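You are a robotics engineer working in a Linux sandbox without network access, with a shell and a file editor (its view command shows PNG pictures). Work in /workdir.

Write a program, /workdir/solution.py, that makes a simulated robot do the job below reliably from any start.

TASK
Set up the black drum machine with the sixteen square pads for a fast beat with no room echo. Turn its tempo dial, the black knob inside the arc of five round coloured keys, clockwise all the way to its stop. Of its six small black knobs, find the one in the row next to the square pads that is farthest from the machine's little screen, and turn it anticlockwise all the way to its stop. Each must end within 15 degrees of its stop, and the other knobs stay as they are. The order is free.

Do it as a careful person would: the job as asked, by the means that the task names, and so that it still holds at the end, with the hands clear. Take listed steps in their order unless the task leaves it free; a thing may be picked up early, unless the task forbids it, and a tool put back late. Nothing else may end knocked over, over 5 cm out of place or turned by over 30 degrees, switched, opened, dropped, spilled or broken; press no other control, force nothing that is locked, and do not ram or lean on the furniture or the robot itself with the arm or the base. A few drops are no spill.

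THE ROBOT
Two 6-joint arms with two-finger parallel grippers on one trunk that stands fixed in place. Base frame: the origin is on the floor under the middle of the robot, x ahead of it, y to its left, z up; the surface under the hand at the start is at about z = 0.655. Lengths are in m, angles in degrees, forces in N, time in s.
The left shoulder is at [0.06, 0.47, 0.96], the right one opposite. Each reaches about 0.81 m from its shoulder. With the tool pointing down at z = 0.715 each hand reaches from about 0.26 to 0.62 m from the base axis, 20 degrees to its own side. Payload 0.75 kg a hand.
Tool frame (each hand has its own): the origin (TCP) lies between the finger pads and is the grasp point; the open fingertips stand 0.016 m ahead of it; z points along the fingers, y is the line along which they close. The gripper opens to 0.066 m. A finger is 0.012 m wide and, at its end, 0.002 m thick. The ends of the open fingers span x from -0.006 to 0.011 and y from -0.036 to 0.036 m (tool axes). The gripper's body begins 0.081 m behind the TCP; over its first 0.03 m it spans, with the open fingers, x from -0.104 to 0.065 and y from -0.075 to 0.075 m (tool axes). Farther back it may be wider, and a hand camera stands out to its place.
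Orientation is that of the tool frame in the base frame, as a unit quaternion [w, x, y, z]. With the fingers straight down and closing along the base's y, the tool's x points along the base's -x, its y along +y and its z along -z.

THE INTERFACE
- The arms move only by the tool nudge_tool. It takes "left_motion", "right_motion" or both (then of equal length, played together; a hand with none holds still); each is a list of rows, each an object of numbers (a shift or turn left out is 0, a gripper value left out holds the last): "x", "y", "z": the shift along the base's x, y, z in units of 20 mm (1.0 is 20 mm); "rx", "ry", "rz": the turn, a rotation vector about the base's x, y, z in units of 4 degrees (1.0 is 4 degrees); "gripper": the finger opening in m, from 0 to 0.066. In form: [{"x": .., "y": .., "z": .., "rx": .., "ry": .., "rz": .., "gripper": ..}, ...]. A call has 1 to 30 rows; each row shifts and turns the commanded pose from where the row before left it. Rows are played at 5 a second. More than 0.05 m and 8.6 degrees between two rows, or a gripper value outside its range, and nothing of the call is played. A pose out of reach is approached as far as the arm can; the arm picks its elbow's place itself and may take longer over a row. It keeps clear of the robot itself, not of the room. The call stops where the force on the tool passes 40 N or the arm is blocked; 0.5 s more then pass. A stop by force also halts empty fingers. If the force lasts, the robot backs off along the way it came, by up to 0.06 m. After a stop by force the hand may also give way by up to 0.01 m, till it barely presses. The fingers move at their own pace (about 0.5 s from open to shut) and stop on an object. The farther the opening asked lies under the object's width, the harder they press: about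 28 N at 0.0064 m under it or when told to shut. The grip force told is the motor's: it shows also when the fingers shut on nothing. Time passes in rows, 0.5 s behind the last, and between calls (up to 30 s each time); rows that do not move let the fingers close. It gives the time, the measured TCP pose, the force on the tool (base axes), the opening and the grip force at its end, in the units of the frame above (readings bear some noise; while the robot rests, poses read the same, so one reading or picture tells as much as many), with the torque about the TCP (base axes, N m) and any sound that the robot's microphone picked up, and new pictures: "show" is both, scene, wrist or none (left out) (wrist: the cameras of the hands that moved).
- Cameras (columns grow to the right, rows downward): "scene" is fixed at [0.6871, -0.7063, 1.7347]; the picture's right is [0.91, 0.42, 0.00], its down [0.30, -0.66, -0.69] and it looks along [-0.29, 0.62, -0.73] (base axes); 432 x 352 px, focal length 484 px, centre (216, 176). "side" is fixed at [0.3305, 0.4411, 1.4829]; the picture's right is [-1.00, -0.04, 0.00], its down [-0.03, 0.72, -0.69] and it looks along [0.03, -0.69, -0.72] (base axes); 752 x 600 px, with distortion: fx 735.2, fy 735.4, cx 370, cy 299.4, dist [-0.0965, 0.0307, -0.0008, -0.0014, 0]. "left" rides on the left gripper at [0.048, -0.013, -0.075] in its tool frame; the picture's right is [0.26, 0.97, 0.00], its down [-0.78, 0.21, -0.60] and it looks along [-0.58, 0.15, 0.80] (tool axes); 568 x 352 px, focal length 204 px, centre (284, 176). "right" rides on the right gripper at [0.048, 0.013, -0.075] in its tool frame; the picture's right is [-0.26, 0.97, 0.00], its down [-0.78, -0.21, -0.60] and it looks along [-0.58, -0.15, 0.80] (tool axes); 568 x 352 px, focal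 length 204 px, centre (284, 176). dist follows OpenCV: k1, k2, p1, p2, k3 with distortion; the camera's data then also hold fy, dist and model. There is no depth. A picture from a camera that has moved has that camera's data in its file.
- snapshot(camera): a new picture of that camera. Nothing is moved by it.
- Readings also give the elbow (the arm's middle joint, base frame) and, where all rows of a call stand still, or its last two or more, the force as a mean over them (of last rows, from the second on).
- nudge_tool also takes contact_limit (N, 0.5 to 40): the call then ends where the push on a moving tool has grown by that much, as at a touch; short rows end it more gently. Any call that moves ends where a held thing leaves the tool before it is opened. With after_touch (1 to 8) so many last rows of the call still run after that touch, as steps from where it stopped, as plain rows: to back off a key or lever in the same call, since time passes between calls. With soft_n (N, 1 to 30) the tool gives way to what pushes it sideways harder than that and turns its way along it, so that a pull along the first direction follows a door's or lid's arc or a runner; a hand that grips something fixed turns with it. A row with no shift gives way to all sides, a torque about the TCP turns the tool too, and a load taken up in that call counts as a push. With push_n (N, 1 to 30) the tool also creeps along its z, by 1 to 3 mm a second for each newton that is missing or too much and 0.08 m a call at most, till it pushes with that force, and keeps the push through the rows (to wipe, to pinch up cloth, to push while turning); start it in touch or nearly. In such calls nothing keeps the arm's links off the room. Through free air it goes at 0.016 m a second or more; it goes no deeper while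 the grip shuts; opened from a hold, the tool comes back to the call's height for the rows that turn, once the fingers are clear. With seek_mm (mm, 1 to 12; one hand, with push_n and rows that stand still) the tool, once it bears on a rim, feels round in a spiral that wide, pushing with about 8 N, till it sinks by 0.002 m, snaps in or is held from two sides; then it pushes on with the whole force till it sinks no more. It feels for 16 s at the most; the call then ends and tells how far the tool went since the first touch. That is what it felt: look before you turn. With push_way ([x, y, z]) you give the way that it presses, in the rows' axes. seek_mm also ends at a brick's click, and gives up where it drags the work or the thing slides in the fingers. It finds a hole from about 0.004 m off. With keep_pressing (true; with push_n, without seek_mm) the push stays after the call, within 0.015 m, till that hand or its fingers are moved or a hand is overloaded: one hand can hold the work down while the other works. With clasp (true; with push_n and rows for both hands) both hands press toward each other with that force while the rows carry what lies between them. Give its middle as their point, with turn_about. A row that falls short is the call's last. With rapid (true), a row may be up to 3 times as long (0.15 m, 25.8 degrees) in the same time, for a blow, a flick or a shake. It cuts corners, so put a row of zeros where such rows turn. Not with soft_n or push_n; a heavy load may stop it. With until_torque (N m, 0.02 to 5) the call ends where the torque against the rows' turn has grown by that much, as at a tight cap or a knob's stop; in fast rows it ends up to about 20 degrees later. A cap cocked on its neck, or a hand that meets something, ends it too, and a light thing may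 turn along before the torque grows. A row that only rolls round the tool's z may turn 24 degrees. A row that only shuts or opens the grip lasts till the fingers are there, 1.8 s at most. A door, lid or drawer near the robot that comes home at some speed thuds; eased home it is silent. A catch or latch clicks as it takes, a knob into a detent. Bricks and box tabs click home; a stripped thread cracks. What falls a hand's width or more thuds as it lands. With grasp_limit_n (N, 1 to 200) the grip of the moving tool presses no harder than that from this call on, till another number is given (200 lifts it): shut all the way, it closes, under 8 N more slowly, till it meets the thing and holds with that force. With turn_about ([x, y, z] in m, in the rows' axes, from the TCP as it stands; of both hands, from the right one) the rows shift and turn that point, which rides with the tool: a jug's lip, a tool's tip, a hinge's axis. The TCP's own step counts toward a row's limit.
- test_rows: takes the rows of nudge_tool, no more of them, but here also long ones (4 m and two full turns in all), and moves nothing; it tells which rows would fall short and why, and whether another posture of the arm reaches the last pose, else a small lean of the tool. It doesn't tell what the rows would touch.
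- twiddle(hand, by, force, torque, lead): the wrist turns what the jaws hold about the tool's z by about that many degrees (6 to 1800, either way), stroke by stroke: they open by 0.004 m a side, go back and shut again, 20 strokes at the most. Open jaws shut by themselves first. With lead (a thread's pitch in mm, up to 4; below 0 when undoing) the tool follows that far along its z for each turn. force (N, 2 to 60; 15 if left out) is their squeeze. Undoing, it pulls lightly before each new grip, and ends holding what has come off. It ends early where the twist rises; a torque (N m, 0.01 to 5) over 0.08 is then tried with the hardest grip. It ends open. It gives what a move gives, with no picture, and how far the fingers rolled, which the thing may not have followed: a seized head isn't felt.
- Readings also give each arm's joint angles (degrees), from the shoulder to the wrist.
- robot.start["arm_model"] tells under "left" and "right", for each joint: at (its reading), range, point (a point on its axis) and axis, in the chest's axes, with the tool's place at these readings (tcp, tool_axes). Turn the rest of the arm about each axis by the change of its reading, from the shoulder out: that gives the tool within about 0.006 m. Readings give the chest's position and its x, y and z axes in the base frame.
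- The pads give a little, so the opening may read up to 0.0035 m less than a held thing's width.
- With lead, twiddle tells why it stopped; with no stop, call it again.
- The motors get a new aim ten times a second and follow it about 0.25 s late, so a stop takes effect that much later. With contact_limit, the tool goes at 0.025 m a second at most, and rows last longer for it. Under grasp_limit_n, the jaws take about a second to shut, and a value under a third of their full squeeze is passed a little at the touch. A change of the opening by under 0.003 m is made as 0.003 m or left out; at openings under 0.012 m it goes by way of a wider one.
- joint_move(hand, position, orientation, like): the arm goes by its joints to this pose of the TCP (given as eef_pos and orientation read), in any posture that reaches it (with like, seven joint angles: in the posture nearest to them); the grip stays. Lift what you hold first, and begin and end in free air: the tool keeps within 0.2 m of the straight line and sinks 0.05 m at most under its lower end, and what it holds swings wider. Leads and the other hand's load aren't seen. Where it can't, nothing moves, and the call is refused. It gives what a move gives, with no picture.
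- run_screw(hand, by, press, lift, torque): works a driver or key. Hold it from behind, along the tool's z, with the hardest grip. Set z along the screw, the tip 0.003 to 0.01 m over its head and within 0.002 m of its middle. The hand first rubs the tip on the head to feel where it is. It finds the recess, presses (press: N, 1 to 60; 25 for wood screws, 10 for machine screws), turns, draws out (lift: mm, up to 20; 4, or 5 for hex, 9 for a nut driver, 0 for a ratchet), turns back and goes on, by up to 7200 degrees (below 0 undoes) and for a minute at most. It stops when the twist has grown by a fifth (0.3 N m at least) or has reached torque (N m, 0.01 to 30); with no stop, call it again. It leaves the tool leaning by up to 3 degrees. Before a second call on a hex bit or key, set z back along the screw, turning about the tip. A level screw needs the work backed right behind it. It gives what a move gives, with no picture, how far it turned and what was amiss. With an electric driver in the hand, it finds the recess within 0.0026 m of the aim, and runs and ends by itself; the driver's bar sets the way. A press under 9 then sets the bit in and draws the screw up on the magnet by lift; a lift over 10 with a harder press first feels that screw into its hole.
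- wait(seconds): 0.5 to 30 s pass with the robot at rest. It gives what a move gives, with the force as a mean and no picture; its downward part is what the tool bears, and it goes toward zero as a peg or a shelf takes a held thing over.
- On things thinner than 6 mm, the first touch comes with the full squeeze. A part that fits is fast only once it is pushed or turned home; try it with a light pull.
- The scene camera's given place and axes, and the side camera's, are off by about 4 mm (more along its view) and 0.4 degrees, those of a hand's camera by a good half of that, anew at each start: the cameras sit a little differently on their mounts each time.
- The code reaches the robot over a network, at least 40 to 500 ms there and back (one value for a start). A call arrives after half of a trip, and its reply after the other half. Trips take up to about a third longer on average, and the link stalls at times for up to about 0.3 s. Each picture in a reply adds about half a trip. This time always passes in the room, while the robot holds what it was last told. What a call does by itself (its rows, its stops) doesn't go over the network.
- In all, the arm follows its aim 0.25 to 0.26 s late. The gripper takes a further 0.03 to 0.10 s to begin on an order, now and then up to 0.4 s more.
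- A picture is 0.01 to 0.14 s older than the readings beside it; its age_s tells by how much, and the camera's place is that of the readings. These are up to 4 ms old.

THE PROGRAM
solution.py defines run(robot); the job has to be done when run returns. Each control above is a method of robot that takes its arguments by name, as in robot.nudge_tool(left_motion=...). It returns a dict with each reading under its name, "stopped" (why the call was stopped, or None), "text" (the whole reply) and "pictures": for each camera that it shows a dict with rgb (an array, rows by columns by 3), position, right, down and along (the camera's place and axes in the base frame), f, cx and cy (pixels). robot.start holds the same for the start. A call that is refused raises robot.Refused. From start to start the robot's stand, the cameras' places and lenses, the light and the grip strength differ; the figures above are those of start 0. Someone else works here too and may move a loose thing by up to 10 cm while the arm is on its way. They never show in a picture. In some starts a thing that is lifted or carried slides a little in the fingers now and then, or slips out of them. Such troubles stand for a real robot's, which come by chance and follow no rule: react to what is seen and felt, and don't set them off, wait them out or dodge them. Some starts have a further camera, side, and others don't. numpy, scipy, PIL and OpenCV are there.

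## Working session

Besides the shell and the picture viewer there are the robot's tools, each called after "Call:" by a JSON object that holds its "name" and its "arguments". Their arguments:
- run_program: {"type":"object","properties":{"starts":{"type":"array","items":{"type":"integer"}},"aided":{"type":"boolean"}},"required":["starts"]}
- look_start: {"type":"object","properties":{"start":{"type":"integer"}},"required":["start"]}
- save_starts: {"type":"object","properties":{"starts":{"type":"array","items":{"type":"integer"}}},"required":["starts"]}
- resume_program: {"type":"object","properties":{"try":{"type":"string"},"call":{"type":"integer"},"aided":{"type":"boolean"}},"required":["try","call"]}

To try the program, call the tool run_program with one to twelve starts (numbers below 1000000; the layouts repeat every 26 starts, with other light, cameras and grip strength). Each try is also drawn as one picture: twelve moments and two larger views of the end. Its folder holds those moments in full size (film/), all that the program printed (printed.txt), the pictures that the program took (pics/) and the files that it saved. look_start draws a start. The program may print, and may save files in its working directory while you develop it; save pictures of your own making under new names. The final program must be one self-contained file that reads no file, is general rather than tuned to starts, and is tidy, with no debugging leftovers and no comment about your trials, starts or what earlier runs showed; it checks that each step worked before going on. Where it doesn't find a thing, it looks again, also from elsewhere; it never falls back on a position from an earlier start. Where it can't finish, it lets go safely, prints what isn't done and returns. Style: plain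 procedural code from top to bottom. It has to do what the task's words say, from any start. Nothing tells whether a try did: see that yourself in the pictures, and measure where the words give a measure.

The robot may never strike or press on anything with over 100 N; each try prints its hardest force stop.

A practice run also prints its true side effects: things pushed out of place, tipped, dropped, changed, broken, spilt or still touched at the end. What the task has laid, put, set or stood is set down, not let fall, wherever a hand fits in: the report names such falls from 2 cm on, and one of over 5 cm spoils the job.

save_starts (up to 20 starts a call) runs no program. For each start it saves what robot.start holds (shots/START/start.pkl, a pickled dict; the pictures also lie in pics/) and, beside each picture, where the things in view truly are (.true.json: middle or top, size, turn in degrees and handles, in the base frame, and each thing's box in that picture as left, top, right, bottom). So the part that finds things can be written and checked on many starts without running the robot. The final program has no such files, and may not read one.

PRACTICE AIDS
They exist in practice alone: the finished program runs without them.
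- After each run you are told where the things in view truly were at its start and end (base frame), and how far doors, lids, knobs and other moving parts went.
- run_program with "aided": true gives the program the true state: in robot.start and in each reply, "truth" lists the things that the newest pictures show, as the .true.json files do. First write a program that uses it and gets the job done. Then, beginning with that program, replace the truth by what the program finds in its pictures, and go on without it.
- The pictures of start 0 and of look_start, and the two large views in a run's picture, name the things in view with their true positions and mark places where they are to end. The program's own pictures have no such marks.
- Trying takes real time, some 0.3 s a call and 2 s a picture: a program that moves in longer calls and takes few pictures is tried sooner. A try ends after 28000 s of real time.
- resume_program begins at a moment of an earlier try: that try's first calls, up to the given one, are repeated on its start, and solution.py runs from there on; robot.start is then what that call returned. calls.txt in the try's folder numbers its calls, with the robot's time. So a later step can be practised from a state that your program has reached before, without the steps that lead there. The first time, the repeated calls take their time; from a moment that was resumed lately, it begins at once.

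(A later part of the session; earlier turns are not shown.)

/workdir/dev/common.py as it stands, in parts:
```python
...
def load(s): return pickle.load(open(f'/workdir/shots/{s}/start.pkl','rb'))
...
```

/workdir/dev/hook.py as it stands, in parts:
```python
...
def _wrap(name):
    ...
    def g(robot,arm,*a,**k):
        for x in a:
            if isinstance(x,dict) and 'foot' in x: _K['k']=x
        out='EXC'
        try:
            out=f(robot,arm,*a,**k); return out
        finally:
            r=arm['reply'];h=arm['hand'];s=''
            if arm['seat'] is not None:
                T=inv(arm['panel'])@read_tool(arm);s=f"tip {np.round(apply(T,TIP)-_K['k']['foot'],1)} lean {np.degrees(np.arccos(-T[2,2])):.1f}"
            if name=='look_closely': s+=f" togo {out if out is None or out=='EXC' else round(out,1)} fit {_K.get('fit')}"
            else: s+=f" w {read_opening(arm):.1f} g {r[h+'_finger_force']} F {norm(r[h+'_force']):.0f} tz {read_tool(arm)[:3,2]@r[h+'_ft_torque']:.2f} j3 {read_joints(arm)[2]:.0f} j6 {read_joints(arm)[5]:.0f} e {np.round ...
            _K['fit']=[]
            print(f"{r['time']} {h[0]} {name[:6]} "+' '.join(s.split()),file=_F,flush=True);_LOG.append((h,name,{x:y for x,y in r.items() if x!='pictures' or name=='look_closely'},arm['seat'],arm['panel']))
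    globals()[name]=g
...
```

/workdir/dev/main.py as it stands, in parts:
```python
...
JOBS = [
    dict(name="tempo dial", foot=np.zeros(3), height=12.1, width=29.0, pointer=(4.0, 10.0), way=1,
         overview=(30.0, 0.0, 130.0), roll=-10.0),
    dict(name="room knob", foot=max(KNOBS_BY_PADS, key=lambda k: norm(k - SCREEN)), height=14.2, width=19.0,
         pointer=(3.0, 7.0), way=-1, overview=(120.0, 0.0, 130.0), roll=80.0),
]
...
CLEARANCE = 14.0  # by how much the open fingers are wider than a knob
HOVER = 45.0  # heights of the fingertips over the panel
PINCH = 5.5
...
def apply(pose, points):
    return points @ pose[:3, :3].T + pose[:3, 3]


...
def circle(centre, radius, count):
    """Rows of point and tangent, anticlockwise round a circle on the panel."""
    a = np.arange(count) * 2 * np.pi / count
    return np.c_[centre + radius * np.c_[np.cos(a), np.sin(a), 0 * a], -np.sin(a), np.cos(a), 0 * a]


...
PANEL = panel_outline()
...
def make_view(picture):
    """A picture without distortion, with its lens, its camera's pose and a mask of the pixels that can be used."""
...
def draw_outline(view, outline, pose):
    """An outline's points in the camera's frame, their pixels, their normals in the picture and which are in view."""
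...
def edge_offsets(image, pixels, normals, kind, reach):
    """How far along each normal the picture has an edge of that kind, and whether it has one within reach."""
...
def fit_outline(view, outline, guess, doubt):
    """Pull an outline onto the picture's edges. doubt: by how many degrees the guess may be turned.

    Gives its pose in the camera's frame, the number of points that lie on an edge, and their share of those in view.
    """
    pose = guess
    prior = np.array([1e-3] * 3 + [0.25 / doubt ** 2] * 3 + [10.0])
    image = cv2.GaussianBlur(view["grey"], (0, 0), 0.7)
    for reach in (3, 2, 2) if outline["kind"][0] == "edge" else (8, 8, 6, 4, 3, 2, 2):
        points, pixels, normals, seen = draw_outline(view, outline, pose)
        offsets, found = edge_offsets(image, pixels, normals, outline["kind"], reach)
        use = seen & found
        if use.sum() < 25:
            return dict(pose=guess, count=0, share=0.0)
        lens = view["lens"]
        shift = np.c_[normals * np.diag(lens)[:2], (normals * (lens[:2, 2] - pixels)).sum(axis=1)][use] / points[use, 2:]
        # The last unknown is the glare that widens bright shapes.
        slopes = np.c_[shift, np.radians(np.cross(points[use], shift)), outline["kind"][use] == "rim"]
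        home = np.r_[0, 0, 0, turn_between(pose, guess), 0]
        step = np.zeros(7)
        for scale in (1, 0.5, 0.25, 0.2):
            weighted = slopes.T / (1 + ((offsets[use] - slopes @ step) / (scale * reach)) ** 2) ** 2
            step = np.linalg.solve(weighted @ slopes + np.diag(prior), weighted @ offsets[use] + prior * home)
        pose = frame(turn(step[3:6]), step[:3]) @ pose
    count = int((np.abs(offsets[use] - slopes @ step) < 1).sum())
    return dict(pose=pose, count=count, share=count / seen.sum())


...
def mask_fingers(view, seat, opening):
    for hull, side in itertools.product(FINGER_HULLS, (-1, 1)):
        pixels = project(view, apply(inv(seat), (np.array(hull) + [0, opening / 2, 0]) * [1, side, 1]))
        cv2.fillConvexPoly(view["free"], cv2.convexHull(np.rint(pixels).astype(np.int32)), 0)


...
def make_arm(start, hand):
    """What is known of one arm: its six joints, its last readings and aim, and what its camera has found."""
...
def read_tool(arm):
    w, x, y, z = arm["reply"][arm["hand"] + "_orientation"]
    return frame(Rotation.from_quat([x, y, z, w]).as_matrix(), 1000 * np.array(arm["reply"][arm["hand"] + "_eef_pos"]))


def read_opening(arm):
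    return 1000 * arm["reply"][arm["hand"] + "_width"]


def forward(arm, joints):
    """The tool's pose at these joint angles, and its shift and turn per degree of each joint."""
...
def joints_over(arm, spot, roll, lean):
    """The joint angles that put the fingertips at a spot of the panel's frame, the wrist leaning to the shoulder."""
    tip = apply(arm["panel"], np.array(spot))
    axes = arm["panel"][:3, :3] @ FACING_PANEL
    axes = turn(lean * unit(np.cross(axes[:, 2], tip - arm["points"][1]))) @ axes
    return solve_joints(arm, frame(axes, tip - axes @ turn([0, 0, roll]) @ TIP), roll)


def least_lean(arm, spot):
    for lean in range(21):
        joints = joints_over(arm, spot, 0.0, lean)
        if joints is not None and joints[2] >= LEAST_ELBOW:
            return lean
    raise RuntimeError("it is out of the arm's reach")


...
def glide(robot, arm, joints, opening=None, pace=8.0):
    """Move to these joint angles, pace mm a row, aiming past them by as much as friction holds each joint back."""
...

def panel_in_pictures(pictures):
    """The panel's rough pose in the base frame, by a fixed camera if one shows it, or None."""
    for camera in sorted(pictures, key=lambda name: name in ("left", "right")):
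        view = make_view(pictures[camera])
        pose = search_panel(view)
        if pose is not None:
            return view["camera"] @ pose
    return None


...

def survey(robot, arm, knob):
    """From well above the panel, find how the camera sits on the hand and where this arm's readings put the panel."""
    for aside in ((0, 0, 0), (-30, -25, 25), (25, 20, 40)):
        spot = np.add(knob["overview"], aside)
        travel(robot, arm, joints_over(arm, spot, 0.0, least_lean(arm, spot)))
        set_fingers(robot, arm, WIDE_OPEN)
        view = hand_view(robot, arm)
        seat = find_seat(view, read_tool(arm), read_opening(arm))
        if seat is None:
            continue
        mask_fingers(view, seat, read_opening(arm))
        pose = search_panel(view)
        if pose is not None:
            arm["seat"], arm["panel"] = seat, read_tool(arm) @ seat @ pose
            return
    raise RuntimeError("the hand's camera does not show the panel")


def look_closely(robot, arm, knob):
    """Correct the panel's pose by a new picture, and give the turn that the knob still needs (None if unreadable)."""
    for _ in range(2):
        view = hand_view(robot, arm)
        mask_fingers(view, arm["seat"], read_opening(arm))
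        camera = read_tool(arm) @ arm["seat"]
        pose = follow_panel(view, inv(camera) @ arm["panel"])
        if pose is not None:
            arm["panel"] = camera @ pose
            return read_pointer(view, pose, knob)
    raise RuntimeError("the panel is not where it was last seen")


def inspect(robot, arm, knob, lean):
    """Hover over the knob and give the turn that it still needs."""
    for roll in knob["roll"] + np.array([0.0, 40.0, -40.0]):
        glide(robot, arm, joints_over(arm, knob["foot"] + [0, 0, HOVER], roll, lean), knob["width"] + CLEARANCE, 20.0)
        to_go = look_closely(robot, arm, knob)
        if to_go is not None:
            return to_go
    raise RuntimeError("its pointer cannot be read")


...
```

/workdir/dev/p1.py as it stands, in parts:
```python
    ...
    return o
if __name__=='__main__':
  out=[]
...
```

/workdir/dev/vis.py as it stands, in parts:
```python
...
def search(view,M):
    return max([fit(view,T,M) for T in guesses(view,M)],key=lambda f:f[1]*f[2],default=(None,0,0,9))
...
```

```bash
cd /workdir && cat > dev/ov.py <<'E'
import sys,pickle;sys.path.insert(0,'/workdir/dev')
from main import *
def tile(h,r,seat,panel):
    view=make_view(r['pictures'][h]);arm=dict(reply=r,hand=h)
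    mask_fingers(view,seat,read_opening(arm))
    pose=inv(read_tool(arm)@seat)@panel
    pts,px,n,seen=draw_outline(view,PANEL,pose)
    off,found=edge_offsets(cv2.GaussianBlur(view['grey'],(0,0),0.7),px,n,PANEL['kind'],2)
    im=(255*(view['rgb']/255.)**0.7).astype(np.uint8)
    im=cv2.resize(im,None,fx=1.5,fy=1.5)
    for p,s,f,o in zip(px,seen,found,off):
        if s: cv2.circle(im,tuple(np.rint((p+.5)*1.5-.5).astype(int).tolist()),2,(0,255,0) if f and abs(o)<1.2 else (255,0,0),-1)
    cv2.putText(im,f"{r['time']}",(5,20),0,0.7,(255,255,0),2)
    return im
if __name__=='__main__':
    ims=[]
    for a in sys.argv[1:]:
        run,t=a.split('@')
        L=[x for x in pickle.load(open(f'/workdir/runs/{run}/log.pkl','rb')) if x[1]=='look_closely' and 'pictures' in x[2]]
        h,_,r,seat,panel=min(L,key=lambda x:abs(x[2]['time']-float(t)))
        ims.append(tile(h,r,seat,panel))
    if len(ims)%2: ims.append(ims[0]*0)
    cv2.imwrite('/workdir/dev/m.png',np.vstack([np.hstack(ims[i:i+2]) for i in range(0,len(ims),2)])[...,::-1])
E
python dev/ov.py 006_start7@50.7 006_start7@60.8 006_start12@52.4 006_start12@56.4; python - <<'E'
import pickle
s=pickle.load(open('/workdir/shots/1/start.pkl','rb'));print(s['arm_model']['right']['range'])
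E
```

```text
[[-175.0, 175.0], [-104.0, 70.0], [0.0, 0.0], [2.0, 178.0], [-175.0, 175.0], [-105.0, 126.0], [-175.0, 175.0]]
```

View /workdir/dev/m.png

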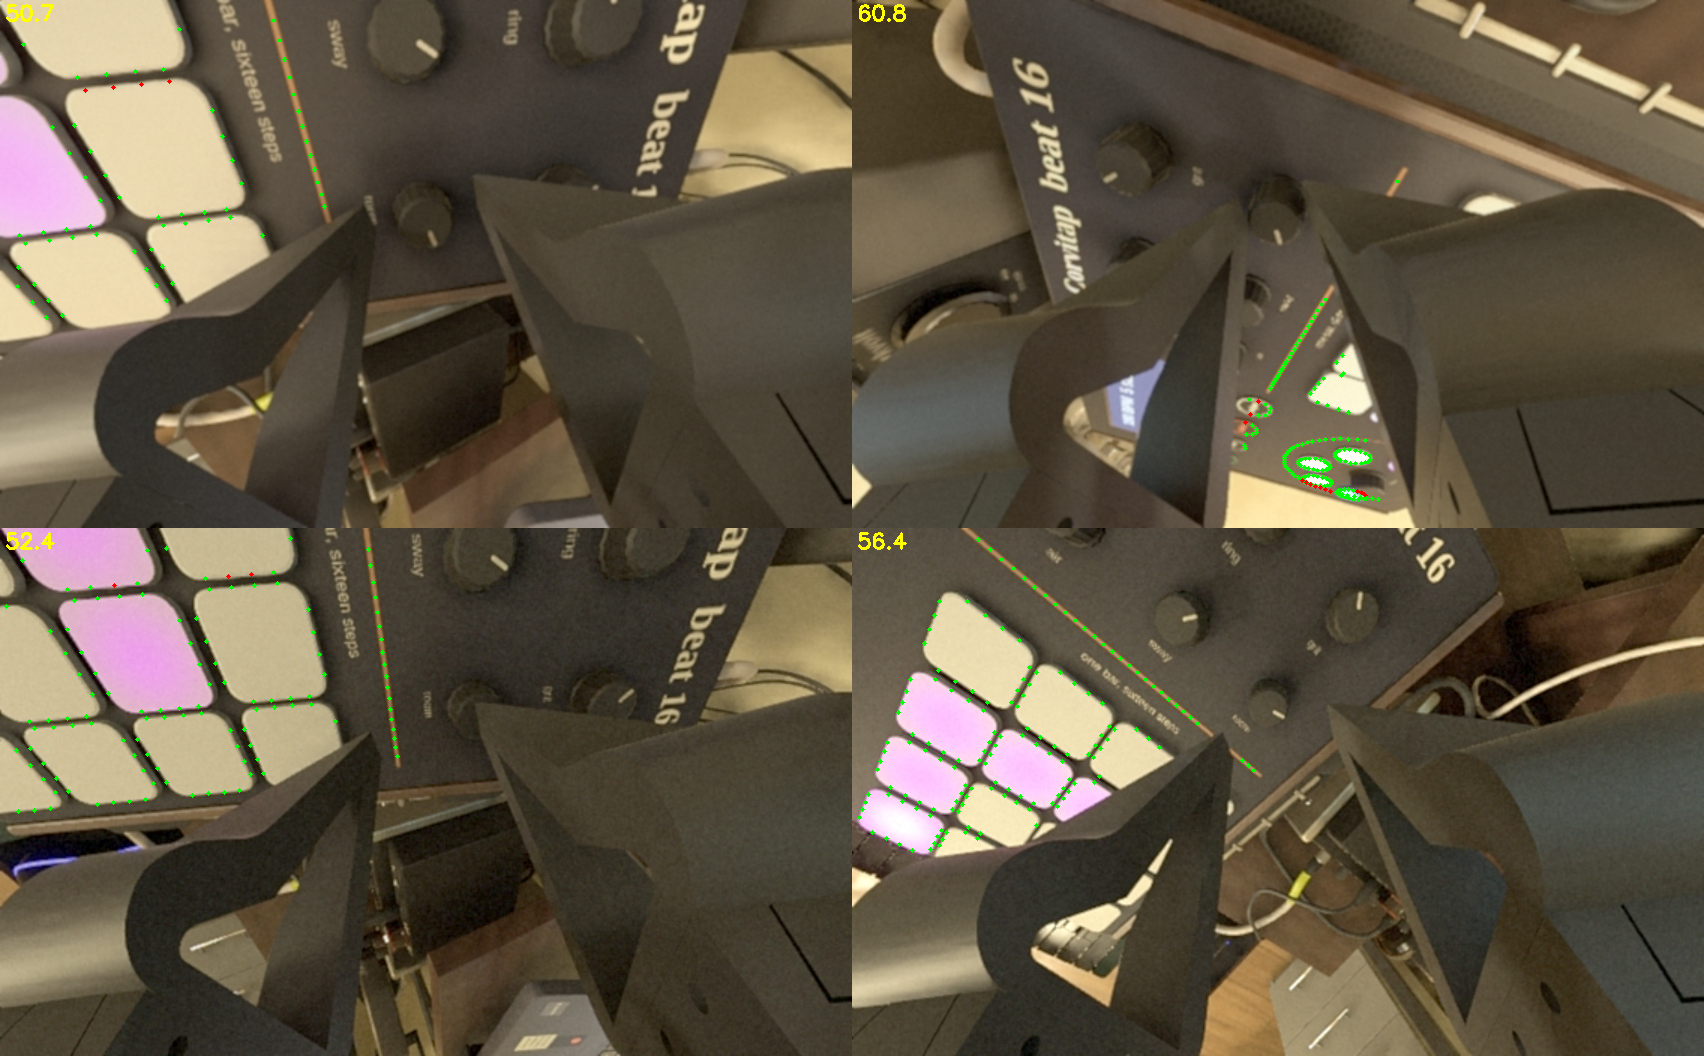

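```bash
cd /workdir && cat > dev/t2.py <<'E'
import sys,pickle;sys.path.insert(0,'/workdir/dev')
from main import *
for run,st,hand,job,rolls,leans in(('006_start7',7,'right',1,range(60,141,10),(0,9)),('006_start7',7,'left',0,range(-90,61,20),(0,))):
    L=[x for x in pickle.load(open(f'/workdir/runs/{run}/log.pkl','rb')) if x[1]=='look_closely' and x[0]==hand]
    h,_,r,seat,panel=L[2]
    arm=make_arm(pickle.load(open(f'/workdir/shots/{st}/start.pkl','rb')),hand);arm['panel']=panel
    k=JOBS[job]
    for lean in leans:
      for roll in rolls:
        out=[]
        for hgt in (PINCH,HOVER):
            j=joints_over(arm,k['foot']+[0,0,hgt],roll,lean)
            if j is None: out.append(None);continue
            view=make_view(r['pictures'][h]);mask_fingers(view,seat,k['width']+CLEARANCE)
            pose=inv(forward(arm,j)[0]@seat)@panel
            points,pixels,normals,use=draw_outline(view,PANEL,pose);lens=view['lens']
            shift = np.c_[normals * np.diag(lens)[:2], (normals * (lens[:2, 2] - pixels)).sum(axis=1)][use] / points[use, 2:]
            S = np.c_[shift, np.radians(np.cross(points[use], shift)), PANEL["kind"][use] == "rim"]
            C=inv(S.T@S+np.diag([1e-3]*3+[1]*3+[10]))
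            p=apply(pose,k['foot']+[0,0,7]);G=np.c_[np.eye(3),np.radians(np.cross(np.eye(3),p).T),np.zeros(3)]
            G=pose[:3,:3].T@G
            out.append((int(j[5]),int(use.sum()),np.round(np.sqrt(np.diag(G@C@G.T)),2).tolist()))
        print(hand,lean,roll,out)
E
python dev/t2.py
```

```text
right 0 60 [None, None]
right 0 70 [None, None]
right 0 80 [None, None]
right 0 90 [None, None]
right 0 100 [None, None]
right 0 110 [None, None]
right 0 120 [None, None]
right 0 130 [None, None]
right 0 140 [None, None]
right 9 60 [(98, 50, [0.37, 0.13, 0.86]), (98, 74, [0.38, 0.14, 0.89])]
right 9 70 [(108, 58, [0.31, 0.14, 0.86]), (108, 102, [0.25, 0.14, 0.75])]
right 9 80 [(118, 67, [0.28, 0.17, 0.7]), (118, 120, [0.24, 0.17, 0.72])]
right 9 90 [(128, 68, [0.28, 0.21, 0.74]), (128, 144, [0.23, 0.17, 0.65])]
right 9 100 [(138, 65, [0.36, 0.25, 0.82]), (138, 150, [0.23, 0.17, 0.62])]
right 9 110 [(148, 67, [0.37, 0.29, 0.8]), (148, 147, [0.26, 0.21, 0.72])]
right 9 120 [(158, 72, [0.35, 0.31, 0.78]), (158, 140, [0.27, 0.25, 0.71])]
right 9 130 [(168, 70, [0.72, 0.33, 0.55]), (168, 120, [0.27, 0.25, 0.55])]
right 9 140 [None, None]
left 0 -90 [(147, 120, [0.09, 0.07, 0.11]), (147, 155, [0.1, 0.08, 0.18])]
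left 0 -70 [(127, 116, [0.09, 0.08, 0.12]), (126, 148, [0.12, 0.09, 0.19])]
left 0 -50 [(107, 102, [0.11, 0.1, 0.13]), (106, 143, [0.12, 0.1, 0.2])]
left 0 -30 [(87, 139, [0.09, 0.08, 0.12]), (86, 188, [0.1, 0.09, 0.18])]
left 0 -10 [(67, 171, [0.11, 0.08, 0.11]), (66, 227, [0.1, 0.09, 0.16])]
left 0 10 [(47, 210, [0.1, 0.07, 0.1]), (46, 271, [0.1, 0.08, 0.16])]
left 0 30 [(27, 184, [0.1, 0.08, 0.11]), (26, 231, [0.1, 0.09, 0.17])]
left 0 50 [(7, 218, [0.09, 0.08, 0.12]), (6, 239, [0.1, 0.1, 0.2])]
```

```bash
cd /workdir && python - <<'E'
s=open('dev/main.py').read()
s=s.replace("roll=80.0","roll=90.0")
s=s.replace("""    count = int((np.abs(offsets[use] - slopes @ step) < 1).sum())
""","""    tolerance = np.maximum(1.0, 0.7 * lens[0, 0] / points[use, 2])
    count = int((np.abs(offsets[use] - slopes @ step) < tolerance).sum())
""")
s=s.replace("np.array([0.0, 40.0, -40.0])","np.array([0.0, 25.0, -25.0])")
s=s.replace('''def inspect(robot''','''def approach(robot, arm, knob):
    """Go from the overview to above the knob in short legs with a picture after each, so that errors cannot add up."""
    begin, end = np.array(knob["overview"]), knob["foot"] + [0, 0, HOVER + 30]
    for part in np.linspace(0, 1, int(norm(end - begin) / 70) + 2)[1:]:
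        spot = begin + part * (end - begin)
        glide(robot, arm, joints_over(arm, spot, part * knob["roll"], least_lean(arm, spot)), pace=20.0)
        look_closely(robot, arm, knob)


def inspect(robot''')
s=s.replace("""    survey(robot, arm, knob)
    pinch""","""    survey(robot, arm, knob)
    approach(robot, arm, knob)
    pinch""")
open('dev/main.py','w').write(s)
E
cat dev/main.py dev/hook.py > solution.py
cat > dev/sum.py <<'E'
import sys,glob,re,numpy as np
for d in sorted(sum([glob.glob(f'/workdir/runs/{a}_*') for a in sys.argv[1:]],[])):
    T=open(d+'/trace.txt').read().splitlines();out=[d.split('/')[-1]]
    for h in 'lr':
        L=[l for l in T if l.split()[1]==h]
        tip=lambda l:np.array([float(x) for x in re.search(r'tip \[(.*?)\]',l)[1].split()])
        F=[int(re.search(r' F (\d+)',l)[1]) for l in L if ' F ' in l]
        sh=[max(eval(l.split('fit ')[1]),key=lambda f:f[0]*f[1]) for l in L if 'look_c' in l and 'fit [(' in l]
        jump=[np.linalg.norm(tip(b)-tip(a)) for a,b in zip(L,L[1:]) if 'look_c' in b]
        low=[tip(l)[2] for l in L if 'tip' in l]
        pin=[(tip(l).tolist(),float(re.search(r' w ([\d.]+)',l)[1])) for l in L if 'set_fi' in l and 'tip' in l and float(re.search(r' g ([\d.]+)',l)[1])>3]
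        out.append(f"{h}: F{max(F)} share {min(s[1] for s in sh)} n{len(sh)} jump {max(jump):.0f} low {min(low)} pin {pin}")
    print(' | '.join(out))
E
```

```text
(no output)
```

Call:
{"name": "run_program", "arguments": {"starts": [12,27,30,33,2,3]}}

```text
start 12: the program ran to its end; ended at 105 s after 62 calls; force stops 0; side effects: none; picture: runs/007_start12/film.png
truly, at the start (base frame, m): tempo dial middle [0.47, 0.12, 0.826], turned to 81.0 degrees (shut 0.0, open 270.0); groovebox room knob middle [0.605, -0.083, 0.873], turned to 210.0 degrees (shut 0.0, open 270.0); voice key one middle [0.463, 0.165, 0.819], slid to -0.0 (shut 0.0, open 0.002); voice key two middle [0.498, 0.156, 0.831], slid to -0.0 (shut 0.0, open 0.002); voice key three middle [0.514, 0.121, 0.837], slid to -0.0 (shut 0.0, open 0.002); voice key five middle [0.465, 0.076, 0.819], slid to -0.0 (shut 0.0, open 0.002); voice key four middle [0.5, 0.087, 0.831], slid to -0.0 (shut 0.0, open 0.002); groovebox run key middle [0.574, 0.169, 0.858], slid to -0.0 (shut 0.0, open 0.002); groovebox halt key middle [0.575, 0.133, 0.858], slid to -0.0 (shut 0.0, open 0.002); groovebox take key middle [0.576, 0.097, 0.858], slid to -0.0 (shut 0.0, open 0.002); drum pad one middle [0.432, 0.008, 0.807], slid to -0.0 (shut 0.0, open 0.002); drum pad five middle [0.468, 0.009, 0.82], slid to -0.0 (shut 0.0, open 0.002); drum pad nine middle [0.504, 0.01, 0.833], slid to -0.0 (shut 0.0, open 0.002); groovebox wipe key middle [0.577, 0.061, 0.858], slid to -0.0 (shut 0.0, open 0.002); groovebox middle [0.556, 0.046, 0.836], turned -89.0 degrees; drum pad thirteen middle [0.541, 0.011, 0.845], slid to -0.0 (shut 0.0, open 0.002)
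truly, at the end (base frame, m): tempo dial middle [0.47, 0.12, 0.826], turned to 270.0 degrees (shut 0.0, open 270.0); groovebox room knob middle [0.605, -0.084, 0.873], turned to 0.0 degrees (shut 0.0, open 270.0); voice key one middle [0.463, 0.165, 0.819], slid to -0.0 (shut 0.0, open 0.002); drum pad four middle [0.434, -0.097, 0.807], slid to -0.0 (shut 0.0, open 0.002); voice key two middle [0.498, 0.155, 0.831], slid to -0.0 (shut 0.0, open 0.002); drum pad eight middle [0.47, -0.096, 0.82], slid to -0.0 (shut 0.0, open 0.002); drum pad three middle [0.433, -0.062, 0.807], slid to -0.0 (shut 0.0, open 0.002); drum pad twelve middle [0.507, -0.095, 0.833], slid to -0.0 (shut 0.0, open 0.002); voice key three middle [0.514, 0.121, 0.836], slid to -0.0 (shut 0.0, open 0.002); voice key five middle [0.465, 0.076, 0.819], slid to -0.0 (shut 0.0, open 0.002); drum pad seven middle [0.469, -0.061, 0.82], slid to -0.0 (shut 0.0, open 0.002); voice key four middle [0.5, 0.087, 0.831], slid to -0.0 (shut 0.0, open 0.002); drum pad two middle [0.432, -0.027, 0.807], slid to -0.0 (shut 0.0, open 0.002); drum pad eleven middle [0.506, -0.06, 0.833], slid to -0.0 (shut 0.0, open 0.002); drum pad sixteen middle [0.543, -0.095, 0.845], slid to -0.0 (shut 0.0, open 0.002); headphone plug middle [0.563, -0.246, 0.822], turned -90.0 degrees
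truly, parts that move: tempo dial turns from 0 (shut) to 270 (open) degrees: 81 at the start, 81 to 270 on the way, 270 at the end; groovebox room knob turns from 0 (shut) to 270 (open) degrees: 210 at the start, -0 to 211.2 on the way, 0 at the end; voice key one slides from 0 (shut) to 2 (open) mm: -0 at the start, -0 to -0 on the way, -0 at the end; voice key two slides from 0 (shut) to 2 (open) mm: -0 at the start, -0 to -0 on the way, -0 at the end; voice key three slides from 0 (shut) to 2 (open) mm: -0 at the start, -0 to -0 on the way, -0 at the end; voice key five slides from 0 (shut) to 2 (open) mm: -0 at the start, -0 to -0 on the way, -0 at the end; voice key four slides from 0 (shut) to 2 (open) mm: -0 at the start, -0 to -0 on the way, -0 at the end; groovebox run key slides from 0 (shut) to 2 (open) mm: -0 at the start, -0 to -0 on the way, -0 at the end
The tempo dial is at its stop: its pointer reads 0.8 degrees from it.
The room knob is at its stop: its pointer reads 0.5 degrees from it.

start 27: the program ran to its end; ended at 82 s after 54 calls; force stops 0; side effects: none; picture: runs/007_start27/film.png
truly, at the start (base frame, m): tempo dial middle [0.47, 0.12, 0.826], turned to 81.0 degrees (shut 0.0, open 270.0); groovebox room knob middle [0.605, -0.083, 0.873], turned to 210.0 degrees (shut 0.0, open 270.0); voice key one middle [0.463, 0.165, 0.819], slid to -0.0 (shut 0.0, open 0.002); voice key five middle [0.465, 0.076, 0.819], slid to -0.0 (shut 0.0, open 0.002); voice key two middle [0.498, 0.156, 0.831], slid to -0.0 (shut 0.0, open 0.002); drum pad four middle [0.434, -0.097, 0.807], slid to -0.0 (shut 0.0, open 0.002); voice key four middle [0.5, 0.087, 0.831], slid to -0.0 (shut 0.0, open 0.002); voice key three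 middle [0.514, 0.121, 0.837], slid to -0.0 (shut 0.0, open 0.002); drum pad eight middle [0.471, -0.096, 0.82], slid to -0.0 (shut 0.0, open 0.002); drum pad three middle [0.433, -0.062, 0.807], slid to -0.0 (shut 0.0, open 0.002); drum pad one middle [0.432, 0.008, 0.807], slid to -0.0 (shut 0.0, open 0.002); drum pad seven middle [0.47, -0.061, 0.82], slid to -0.0 (shut 0.0, open 0.002); drum pad twelve middle [0.507, -0.095, 0.833], slid to -0.0 (shut 0.0, open 0.002); drum pad five middle [0.468, 0.009, 0.82], slid to -0.0 (shut 0.0, open 0.002); drum pad two middle [0.433, -0.027, 0.807], slid to -0.0 (shut 0.0, open 0.002); drum pad eleven middle [0.506, -0.06, 0.833], slid to -0.0 (shut 0.0, open 0.002)
truly, at the end (base frame, m): tempo dial middle [0.47, 0.12, 0.826], turned to 270.0 degrees (shut 0.0, open 270.0); groovebox room knob middle [0.605, -0.084, 0.873], turned to 0.0 degrees (shut 0.0, open 270.0); voice key one middle [0.463, 0.165, 0.819], slid to -0.0 (shut 0.0, open 0.002); drum pad four middle [0.434, -0.097, 0.807], slid to -0.0 (shut 0.0, open 0.002); voice key two middle [0.498, 0.156, 0.831], slid to -0.0 (shut 0.0, open 0.002); drum pad eight middle [0.47, -0.096, 0.82], slid to -0.0 (shut 0.0, open 0.002); drum pad three middle [0.433, -0.062, 0.807], slid to -0.0 (shut 0.0, open 0.002); voice key five middle [0.465, 0.076, 0.819], slid to -0.0 (shut 0.0, open 0.002); voice key three middle [0.514, 0.121, 0.836], slid to -0.0 (shut 0.0, open 0.002); drum pad twelve middle [0.507, -0.095, 0.833], slid to -0.0 (shut 0.0, open 0.002); drum pad seven middle [0.469, -0.061, 0.82], slid to -0.0 (shut 0.0, open 0.002); voice key four middle [0.5, 0.087, 0.831], slid to -0.0 (shut 0.0, open 0.002); drum pad two middle [0.432, -0.027, 0.807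], slid to -0.0 (shut 0.0, open 0.002); drum pad eleven middle [0.506, -0.06, 0.833], slid to -0.0 (shut 0.0, open 0.002); drum pad sixteen middle [0.543, -0.095, 0.845], slid to -0.0 (shut 0.0, open 0.002); headphone plug middle [0.563, -0.246, 0.822], turned -90.0 degrees
truly, parts that move: tempo dial turns from 0 (shut) to 270 (open) degrees: 81 at the start, 81 to 270 on the way, 270 at the end; groovebox room knob turns from 0 (shut) to 270 (open) degrees: 210 at the start, -0 to 210.2 on the way, 0 at the end; voice key one slides from 0 (shut) to 2 (open) mm: -0 at the start, -0 to -0 on the way, -0 at the end; voice key five slides from 0 (shut) to 2 (open) mm: -0 at the start, -0 to -0 on the way, -0 at the end; voice key two slides from 0 (shut) to 2 (open) mm: -0 at the start, -0 to -0 on the way, -0 at the end; drum pad four slides from 0 (shut) to 2 (open) mm: -0 at the start, -0 to -0 on the way, -0 at the end; voice key four slides from 0 (shut) to 2 (open) mm: -0 at the start, -0 to -0 on the way, -0 at the end; voice key three slides from 0 (shut) to 2 (open) mm: -0 at the start, -0 to -0 on the way, -0 at the end
The tempo dial is at its stop: its pointer reads 0.4 degrees from it.
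The room knob is at its stop: its pointer reads 0.2 degrees from it.

start 30: the program ran to its end; ended at 84 s after 54 calls; force stops 0; side effects: none; picture: runs/007_start30/film.png
truly, at the start (base frame, m): tempo dial middle [0.47, 0.12, 0.826], turned to 81.0 degrees (shut 0.0, open 270.0); groovebox room knob middle [0.605, -0.083, 0.873], turned to 210.0 degrees (shut 0.0, open 270.0); drum pad four middle [0.434, -0.097, 0.807], slid to -0.0 (shut 0.0, open 0.002); drum pad three middle [0.433, -0.062, 0.807], slid to -0.0 (shut 0.0, open 0.002); drum pad eight middle [0.471, -0.096, 0.82], slid to -0.0 (shut 0.0, open 0.002); drum pad two middle [0.433, -0.027, 0.807], slid to -0.0 (shut 0.0, open 0.002); drum pad seven middle [0.47, -0.061, 0.82], slid to -0.0 (shut 0.0, open 0.002); drum pad six middle [0.469, -0.026, 0.82], slid to -0.0 (shut 0.0, open 0.002); drum pad twelve middle [0.507, -0.095, 0.833], slid to -0.0 (shut 0.0, open 0.002); drum pad one middle [0.432, 0.008, 0.807], slid to -0.0 (shut 0.0, open 0.002); drum pad eleven middle [0.506, -0.06, 0.833], slid to -0.0 (shut 0.0, open 0.002); drum pad five middle [0.468, 0.009, 0.82], slid to -0.0 (shut 0.0, open 0.002); drum pad ten middle [0.505, -0.025, 0.833], slid to -0.0 (shut 0.0, open 0.002); drum pad sixteen middle [0.543, -0.095, 0.845], slid to -0.0 (shut 0.0, open 0.002); drum pad fifteen middle [0.542, -0.059, 0.845], slid to -0.0 (shut 0.0, open 0.002); drum pad nine middle [0.504, 0.01, 0.833], slid to -0.0 (shut 0.0, open 0.002)
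truly, at the end (base frame, m): tempo dial middle [0.47, 0.12, 0.826], turned to 270.0 degrees (shut 0.0, open 270.0); groovebox room knob middle [0.605, -0.083, 0.873], turned to -0.0 degrees (shut 0.0, open 270.0); voice key one middle [0.463, 0.165, 0.819], slid to -0.0 (shut 0.0, open 0.002); drum pad four middle [0.434, -0.097, 0.807], slid to -0.0 (shut 0.0, open 0.002); voice key two middle [0.498, 0.156, 0.831], slid to -0.0 (shut 0.0, open 0.002); drum pad eight middle [0.47, -0.096, 0.82], slid to -0.0 (shut 0.0, open 0.002); drum pad three middle [0.433, -0.062, 0.807], slid to -0.0 (shut 0.0, open 0.002); voice key three middle [0.514, 0.121, 0.836], slid to -0.0 (shut 0.0, open 0.002); voice key five middle [0.465, 0.076, 0.819], slid to -0.0 (shut 0.0, open 0.002); drum pad twelve middle [0.507, -0.095, 0.833], slid to -0.0 (shut 0.0, open 0.002); drum pad seven middle [0.469, -0.061, 0.82], slid to -0.0 (shut 0.0, open 0.002); voice key four middle [0.5, 0.087, 0.831], slid to -0.0 (shut 0.0, open 0.002); drum pad two middle [0.432, -0.027, 0.807], slid to -0.0 (shut 0.0, open 0.002); drum pad eleven middle [0.506, -0.06, 0.833], slid to -0.0 (shut 0.0, open 0.002); drum pad sixteen middle [0.543, -0.095, 0.845], slid to -0.0 (shut 0.0, open 0.002); groovebox run key middle [0.574, 0.169, 0.858], slid to -0.0 (shut 0.0, open 0.002)
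truly, parts that move: tempo dial turns from 0 (shut) to 270 (open) degrees: 81 at the start, 81 to 270 on the way, 270 at the end; groovebox room knob turns from 0 (shut) to 270 (open) degrees: 210 at the start, -0 to 210.5 on the way, -0 at the end; drum pad four slides from 0 (shut) to 2 (open) mm: -0 at the start, -0 to -0 on the way, -0 at the end; drum pad three slides from 0 (shut) to 2 (open) mm: -0 at the start, -0 to -0 on the way, -0 at the end; drum pad eight slides from 0 (shut) to 2 (open) mm: -0 at the start, -0 to -0 on the way, -0 at the end; drum pad two slides from 0 (shut) to 2 (open) mm: -0 at the start, -0 to -0 on the way, -0 at the end; drum pad seven slides from 0 (shut) to 2 (open) mm: -0 at the start, -0 to -0 on the way, -0 at the end; drum pad six slides from 0 (shut) to 2 (open) mm: -0 at the start, -0 to -0 on the way, -0 at the end
The tempo dial is at its stop: its pointer reads 0.4 degrees from it.
The room knob is at its stop: its pointer reads 0.7 degrees from it.

start 33: the program ran to its end; ended at 88 s after 50 calls; force stops 0; side effects: none; picture: runs/007_start33/film.png
truly, at the start (base frame, m): tempo dial middle [0.47, 0.12, 0.826], turned to 81.0 degrees (shut 0.0, open 270.0); groovebox room knob middle [0.605, -0.083, 0.873], turned to 210.0 degrees (shut 0.0, open 270.0); drum pad four middle [0.434, -0.097, 0.807], slid to -0.0 (shut 0.0, open 0.002); drum pad three middle [0.433, -0.062, 0.807], slid to -0.0 (shut 0.0, open 0.002); drum pad eight middle [0.471, -0.096, 0.82], slid to -0.0 (shut 0.0, open 0.002); drum pad seven middle [0.47, -0.061, 0.82], slid to -0.0 (shut 0.0, open 0.002); drum pad two middle [0.433, -0.027, 0.807], slid to -0.0 (shut 0.0, open 0.002); drum pad twelve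 middle [0.507, -0.095, 0.833], slid to -0.0 (shut 0.0, open 0.002); drum pad six middle [0.469, -0.026, 0.82], slid to -0.0 (shut 0.0, open 0.002); drum pad eleven middle [0.506, -0.06, 0.833], slid to -0.0 (shut 0.0, open 0.002); drum pad one middle [0.432, 0.008, 0.807], slid to -0.0 (shut 0.0, open 0.002); voice key one middle [0.463, 0.165, 0.819], slid to -0.0 (shut 0.0, open 0.002); drum pad ten middle [0.505, -0.025, 0.833], slid to -0.0 (shut 0.0, open 0.002); drum pad five middle [0.468, 0.009, 0.82], slid to -0.0 (shut 0.0, open 0.002); drum pad sixteen middle [0.543, -0.095, 0.845], slid to -0.0 (shut 0.0, open 0.002); drum pad fifteen middle [0.542, -0.059, 0.845], slid to -0.0 (shut 0.0, open 0.002)
truly, at the end (base frame, m): tempo dial middle [0.47, 0.121, 0.826], turned to 270.0 degrees (shut 0.0, open 270.0); groovebox room knob middle [0.605, -0.083, 0.873], turned to -0.0 degrees (shut 0.0, open 270.0); voice key one middle [0.463, 0.165, 0.819], slid to -0.0 (shut 0.0, open 0.002); drum pad four middle [0.434, -0.097, 0.807], slid to -0.0 (shut 0.0, open 0.002); voice key two middle [0.498, 0.156, 0.831], slid to -0.0 (shut 0.0, open 0.002); drum pad eight middle [0.47, -0.096, 0.82], slid to -0.0 (shut 0.0, open 0.002); drum pad three middle [0.433, -0.062, 0.807], slid to -0.0 (shut 0.0, open 0.002); voice key five middle [0.465, 0.076, 0.819], slid to -0.0 (shut 0.0, open 0.002); voice key three middle [0.514, 0.122, 0.836], slid to -0.0 (shut 0.0, open 0.002); drum pad twelve middle [0.507, -0.095, 0.833], slid to -0.0 (shut 0.0, open 0.002); drum pad seven middle [0.469, -0.061, 0.82], slid to -0.0 (shut 0.0, open 0.002); voice key four middle [0.5, 0.087, 0.831], slid to -0.0 (shut 0.0, open 0.002); drum pad two middle [0.432, -0.027, 0.807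], slid to -0.0 (shut 0.0, open 0.002); drum pad eleven middle [0.506, -0.06, 0.833], slid to -0.0 (shut 0.0, open 0.002); drum pad sixteen middle [0.543, -0.094, 0.845], slid to -0.0 (shut 0.0, open 0.002); groovebox run key middle [0.574, 0.169, 0.858], slid to -0.0 (shut 0.0, open 0.002)
truly, parts that move: tempo dial turns from 0 (shut) to 270 (open) degrees: 81 at the start, 81 to 270 on the way, 270 at the end; groovebox room knob turns from 0 (shut) to 270 (open) degrees: 210 at the start, -0 to 210.8 on the way, -0 at the end; drum pad four slides from 0 (shut) to 2 (open) mm: -0 at the start, -0 to -0 on the way, -0 at the end; drum pad three slides from 0 (shut) to 2 (open) mm: -0 at the start, -0 to -0 on the way, -0 at the end; drum pad eight slides from 0 (shut) to 2 (open) mm: -0 at the start, -0 to -0 on the way, -0 at the end; drum pad seven slides from 0 (shut) to 2 (open) mm: -0 at the start, -0 to -0 on the way, -0 at the end; drum pad two slides from 0 (shut) to 2 (open) mm: -0 at the start, -0 to -0 on the way, -0 at the end; drum pad twelve slides from 0 (shut) to 2 (open) mm: -0 at the start, -0 to -0 on the way, -0 at the end
The tempo dial is at its stop: its pointer reads 0.6 degrees from it.
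The room knob is at its stop: its pointer reads 0.2 degrees from it.

start 2: the program ran to its end; ended at 74 s after 50 calls; force stops 0; side effects: none; picture: runs/007_start2/film.png
truly, at the start (base frame, m): tempo dial middle [0.42, 0.12, 0.826], turned to 81.0 degrees (shut 0.0, open 270.0); groovebox room knob middle [0.555, -0.083, 0.873], turned to 210.0 degrees (shut 0.0, open 270.0); drum pad eight middle [0.421, -0.096, 0.82], slid to -0.0 (shut 0.0, open 0.002); drum pad twelve middle [0.457, -0.095, 0.833], slid to -0.0 (shut 0.0, open 0.002); drum pad four middle [0.384, -0.097, 0.807], slid to -0.0 (shut 0.0, open 0.002); drum pad sixteen middle [0.493, -0.095, 0.845], slid to -0.0 (shut 0.0, open 0.002); drum pad seven middle [0.42, -0.061, 0.82], slid to -0.0 (shut 0.0, open 0.002); drum pad eleven middle [0.456, -0.06, 0.833], slid to -0.0 (shut 0.0, open 0.002); drum pad three middle [0.383, -0.062, 0.807], slid to -0.0 (shut 0.0, open 0.002); drum pad fifteen middle [0.492, -0.059, 0.845], slid to -0.0 (shut 0.0, open 0.002); drum pad six middle [0.419, -0.026, 0.82], slid to -0.0 (shut 0.0, open 0.002); drum pad ten middle [0.455, -0.025, 0.833], slid to -0.0 (shut 0.0, open 0.002); voice key one middle [0.413, 0.165, 0.819], slid to -0.0 (shut 0.0, open 0.002); voice key two middle [0.448, 0.156, 0.831], slid to -0.0 (shut 0.0, open 0.002); drum pad two middle [0.383, -0.027, 0.807], slid to -0.0 (shut 0.0, open 0.002); drum pad fourteen middle [0.491, -0.024, 0.845], slid to -0.0 (shut 0.0, open 0.002)
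truly, at the end (base frame, m): tempo dial middle [0.42, 0.12, 0.826], turned to 270.0 degrees (shut 0.0, open 270.0); groovebox room knob middle [0.554, -0.084, 0.873], turned to 0.0 degrees (shut 0.0, open 270.0); voice key one middle [0.413, 0.165, 0.819], slid to -0.0 (shut 0.0, open 0.002); voice key two middle [0.448, 0.155, 0.831], slid to -0.0 (shut 0.0, open 0.002); drum pad four middle [0.383, -0.097, 0.807], slid to -0.0 (shut 0.0, open 0.002); drum pad eight middle [0.42, -0.096, 0.82], slid to -0.0 (shut 0.0, open 0.002); voice key three middle [0.464, 0.121, 0.836], slid to -0.0 (shut 0.0, open 0.002); voice key five middle [0.415, 0.076, 0.819], slid to -0.0 (shut 0.0, open 0.002); drum pad twelve middle [0.456, -0.096, 0.833], slid to -0.0 (shut 0.0, open 0.002); voice key four middle [0.449, 0.087, 0.831], slid to -0.0 (shut 0.0, open 0.002); drum pad three middle [0.383, -0.062, 0.807], slid to -0.0 (shut 0.0, open 0.002); groovebox run key middle [0.524, 0.169, 0.858], slid to -0.0 (shut 0.0, open 0.002); drum pad seven middle [0.419, -0.061, 0.82], slid to -0.0 (shut 0.0, open 0.002); drum pad sixteen middle [0.492, -0.095, 0.845], slid to -0.0 (shut 0.0, open 0.002); groovebox halt key middle [0.525, 0.133, 0.858], slid to -0.0 (shut 0.0, open 0.002); headphone plug middle [0.513, -0.246, 0.822], turned -90.0 degrees
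truly, parts that move: tempo dial turns from 0 (shut) to 270 (open) degrees: 81 at the start, 81 to 270 on the way, 270 at the end; groovebox room knob turns from 0 (shut) to 270 (open) degrees: 210 at the start, -0 to 213.9 on the way, 0 at the end; drum pad eight slides from 0 (shut) to 2 (open) mm: -0 at the start, -0 to -0 on the way, -0 at the end; drum pad twelve slides from 0 (shut) to 2 (open) mm: -0 at the start, -0 to -0 on the way, -0 at the end; drum pad four slides from 0 (shut) to 2 (open) mm: -0 at the start, -0 to -0 on the way, -0 at the end; drum pad sixteen slides from 0 (shut) to 2 (open) mm: -0 at the start, -0 to -0 on the way, -0 at the end; drum pad seven slides from 0 (shut) to 2 (open) mm: -0 at the start, -0 to -0 on the way, -0 at the end; drum pad eleven slides from 0 (shut) to 2 (open) mm: -0 at the start, -0 to -0 on the way, -0 at the end
The tempo dial is at its stop: its pointer reads 0.3 degrees from it.
The room knob is at its stop: its pointer reads 2.0 degrees from it.

start 3: the program ran to its end; ended at 76 s after 52 calls; force stops 0; side effects: none; picture: runs/007_start3/film.png
truly, at the start (base frame, m): tempo dial middle [0.42, 0.07, 0.826], turned to 81.0 degrees (shut 0.0, open 270.0); groovebox room knob middle [0.555, -0.133, 0.873], turned to 210.0 degrees (shut 0.0, open 270.0); voice key one middle [0.413, 0.115, 0.819], slid to -0.0 (shut 0.0, open 0.002); voice key two middle [0.448, 0.106, 0.831], slid to -0.0 (shut 0.0, open 0.002); voice key five middle [0.415, 0.026, 0.819], slid to -0.0 (shut 0.0, open 0.002); voice key three middle [0.464, 0.072, 0.837], slid to -0.0 (shut 0.0, open 0.002); voice key four middle [0.45, 0.037, 0.831], slid to -0.0 (shut 0.0, open 0.002); drum pad five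 middle [0.418, -0.041, 0.82], slid to -0.0 (shut 0.0, open 0.002); groovebox halt key middle [0.525, 0.083, 0.858], slid to -0.0 (shut 0.0, open 0.002); drum pad one middle [0.382, -0.041, 0.807], slid to -0.0 (shut 0.0, open 0.002); groovebox run key middle [0.524, 0.119, 0.858], slid to -0.0 (shut 0.0, open 0.002); groovebox take key middle [0.526, 0.047, 0.858], slid to -0.0 (shut 0.0, open 0.002); drum pad nine middle [0.454, -0.04, 0.833], slid to -0.0 (shut 0.0, open 0.002); groovebox wipe key middle [0.527, 0.011, 0.858], slid to -0.0 (shut 0.0, open 0.002); drum pad thirteen middle [0.491, -0.039, 0.845], slid to -0.0 (shut 0.0, open 0.002); groovebox middle [0.506, -0.003, 0.836], turned -89.0 degrees
truly, at the end (base frame, m): tempo dial middle [0.42, 0.07, 0.826], turned to 270.0 degrees (shut 0.0, open 270.0); groovebox room knob middle [0.554, -0.134, 0.873], turned to -0.0 degrees (shut 0.0, open 270.0); drum pad four middle [0.384, -0.147, 0.807], slid to -0.0 (shut 0.0, open 0.002); drum pad eight middle [0.42, -0.146, 0.82], slid to -0.0 (shut 0.0, open 0.002); drum pad three middle [0.383, -0.112, 0.807], slid to -0.0 (shut 0.0, open 0.002); drum pad twelve middle [0.456, -0.145, 0.833], slid to -0.0 (shut 0.0, open 0.002); voice key one middle [0.413, 0.115, 0.819], slid to -0.0 (shut 0.0, open 0.002); drum pad seven middle [0.419, -0.111, 0.82], slid to -0.0 (shut 0.0, open 0.002); drum pad eleven middle [0.455, -0.11, 0.833], slid to -0.0 (shut 0.0, open 0.002); voice key two middle [0.448, 0.106, 0.831], slid to -0.0 (shut 0.0, open 0.002); drum pad sixteen middle [0.493, -0.145, 0.845], slid to -0.0 (shut 0.0, open 0.002); drum pad two middle [0.382, -0.077, 0.807], slid to -0.0 (shut 0.0, open 0.002); drum pad six middle [0.418, -0.076, 0.82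], slid to -0.0 (shut 0.0, open 0.002); drum pad fifteen middle [0.492, -0.109, 0.845], slid to -0.0 (shut 0.0, open 0.002); drum pad ten middle [0.455, -0.075, 0.833], slid to -0.0 (shut 0.0, open 0.002); voice key three middle [0.464, 0.071, 0.836], slid to -0.0 (shut 0.0, open 0.002)
truly, parts that move: tempo dial turns from 0 (shut) to 270 (open) degrees: 81 at the start, 81 to 270 on the way, 270 at the end; groovebox room knob turns from 0 (shut) to 270 (open) degrees: 210 at the start, -0 to 210.5 on the way, -0 at the end; voice key one slides from 0 (shut) to 2 (open) mm: -0 at the start, -0 to -0 on the way, -0 at the end; voice key two slides from 0 (shut) to 2 (open) mm: -0 at the start, -0 to -0 on the way, -0 at the end; voice key five slides from 0 (shut) to 2 (open) mm: -0 at the start, -0 to -0 on the way, -0 at the end; voice key three slides from 0 (shut) to 2 (open) mm: -0 at the start, -0 to -0 on the way, -0 at the end; voice key four slides from 0 (shut) to 2 (open) mm: -0 at the start, -0 to -0 on the way, -0 at the end; drum pad five slides from 0 (shut) to 2 (open) mm: -0 at the start, -0 to -0 on the way, -0 at the end
The tempo dial is at its stop: its pointer reads 0.2 degrees from it.
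The room knob is at its stop: its pointer reads 0.7 degrees from it.
```

```bash
cd /workdir && python dev/sum.py 005 006 007
```

```text
005_start0 | l: F19 share 0.94 n8 jump 4 low 5.7 pin [([0.1, 1.5, 7.3], 29.1)] | r: F29 share 0.92 n10 jump 11 low 4.3 pin [([-0.9, -0.0, 7.3], 18.9)]
005_start1 | l: F20 share 0.96 n8 jump 5 low 4.6 pin [([0.6, -1.5, 4.6], 29.1)] | r: F36 share 0.93 n7 jump 6 low 2.8 pin [([3.2, 1.0, 2.8], 19.9)]
005_start5 | l: F18 share 0.96 n7 jump 12 low 4.0 pin [([0.5, 0.4, 4.4], 29.1)] | r: F32 share 0.91 n7 jump 5 low 5.0 pin [([-1.0, -0.2, 5.4], 19.0)]
006_start10 | l: F18 share 0.98 n6 jump 7 low 6.5 pin [([0.1, 0.2, 6.5], 29.2)] | r: F32 share 0.88 n6 jump 18 low 5.6 pin [([0.8, 0.4, 7.7], 19.8)]
006_start12 | l: F19 share 0.97 n6 jump 6 low 4.7 pin [([0.1, 0.0, 4.9], 29.2)] | r: F33 share 0.89 n9 jump 27 low 2.7 pin [([-0.8, 0.7, 7.0], 19.8)]
006_start14 | l: F18 share 0.96 n6 jump 6 low 6.5 pin [([-0.0, 1.1, 7.2], 28.9)] | r: F34 share 0.89 n7 jump 10 low 4.1 pin [([-0.7, 0.9, 7.6], 20.0)]
006_start7 | l: F22 share 0.97 n6 jump 2 low 5.9 pin [([0.1, -0.3, 6.6], 29.0)] | r: F31 share 0.88 n8 jump 11 low 6.2 pin [([0.6, 0.4, 8.9], 19.6)]
007_start12 | l: F20 share 0.95 n10 jump 4 low 3.2 pin [([-0.2, 1.9, 7.1], 29.2)] | r: F33 share 0.9 n12 jump 9 low 2.3 pin [([-0.0, 0.9, 7.2], 20.2)]
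007_start2 | l: F18 share 0.98 n7 jump 8 low 6.1 pin [([-0.2, 0.4, 6.3], 29.0)] | r: F30 share 0.88 n9 jump 1 low 3.9 pin [([0.7, 0.2, 3.9], 19.1)]
007_start27 | l: F18 share 0.97 n8 jump 3 low 5.7 pin [([-0.2, 1.8, 6.2], 29.0)] | r: F34 share 0.89 n10 jump 2 low 5.3 pin [([0.6, 1.3, 6.7], 20.2)]
007_start3 | l: F24 share 0.97 n8 jump 3 low 5.3 pin [([0.1, 0.2, 5.5], 28.9)] | r: F26 share 0.89 n9 jump 3 low 4.9 pin [([-0.1, 0.0, 4.9], 19.2)]
007_start30 | l: F21 share 0.96 n7 jump 2 low 4.1 pin [([-1.0, -0.5, 4.1], 29.0)] | r: F34 share 0.89 n11 jump 5 low 5.5 pin [([-0.1, 0.3, 5.9], 20.1)]
007_start33 | l: F23 share 0.96 n7 jump 2 low 5.4 pin [([0.1, -0.9, 5.5], 29.0)] | r: F31 share 0.89 n9 jump 4 low 4.9 pin [([0.5, 1.1, 4.9], 20.5)]
```

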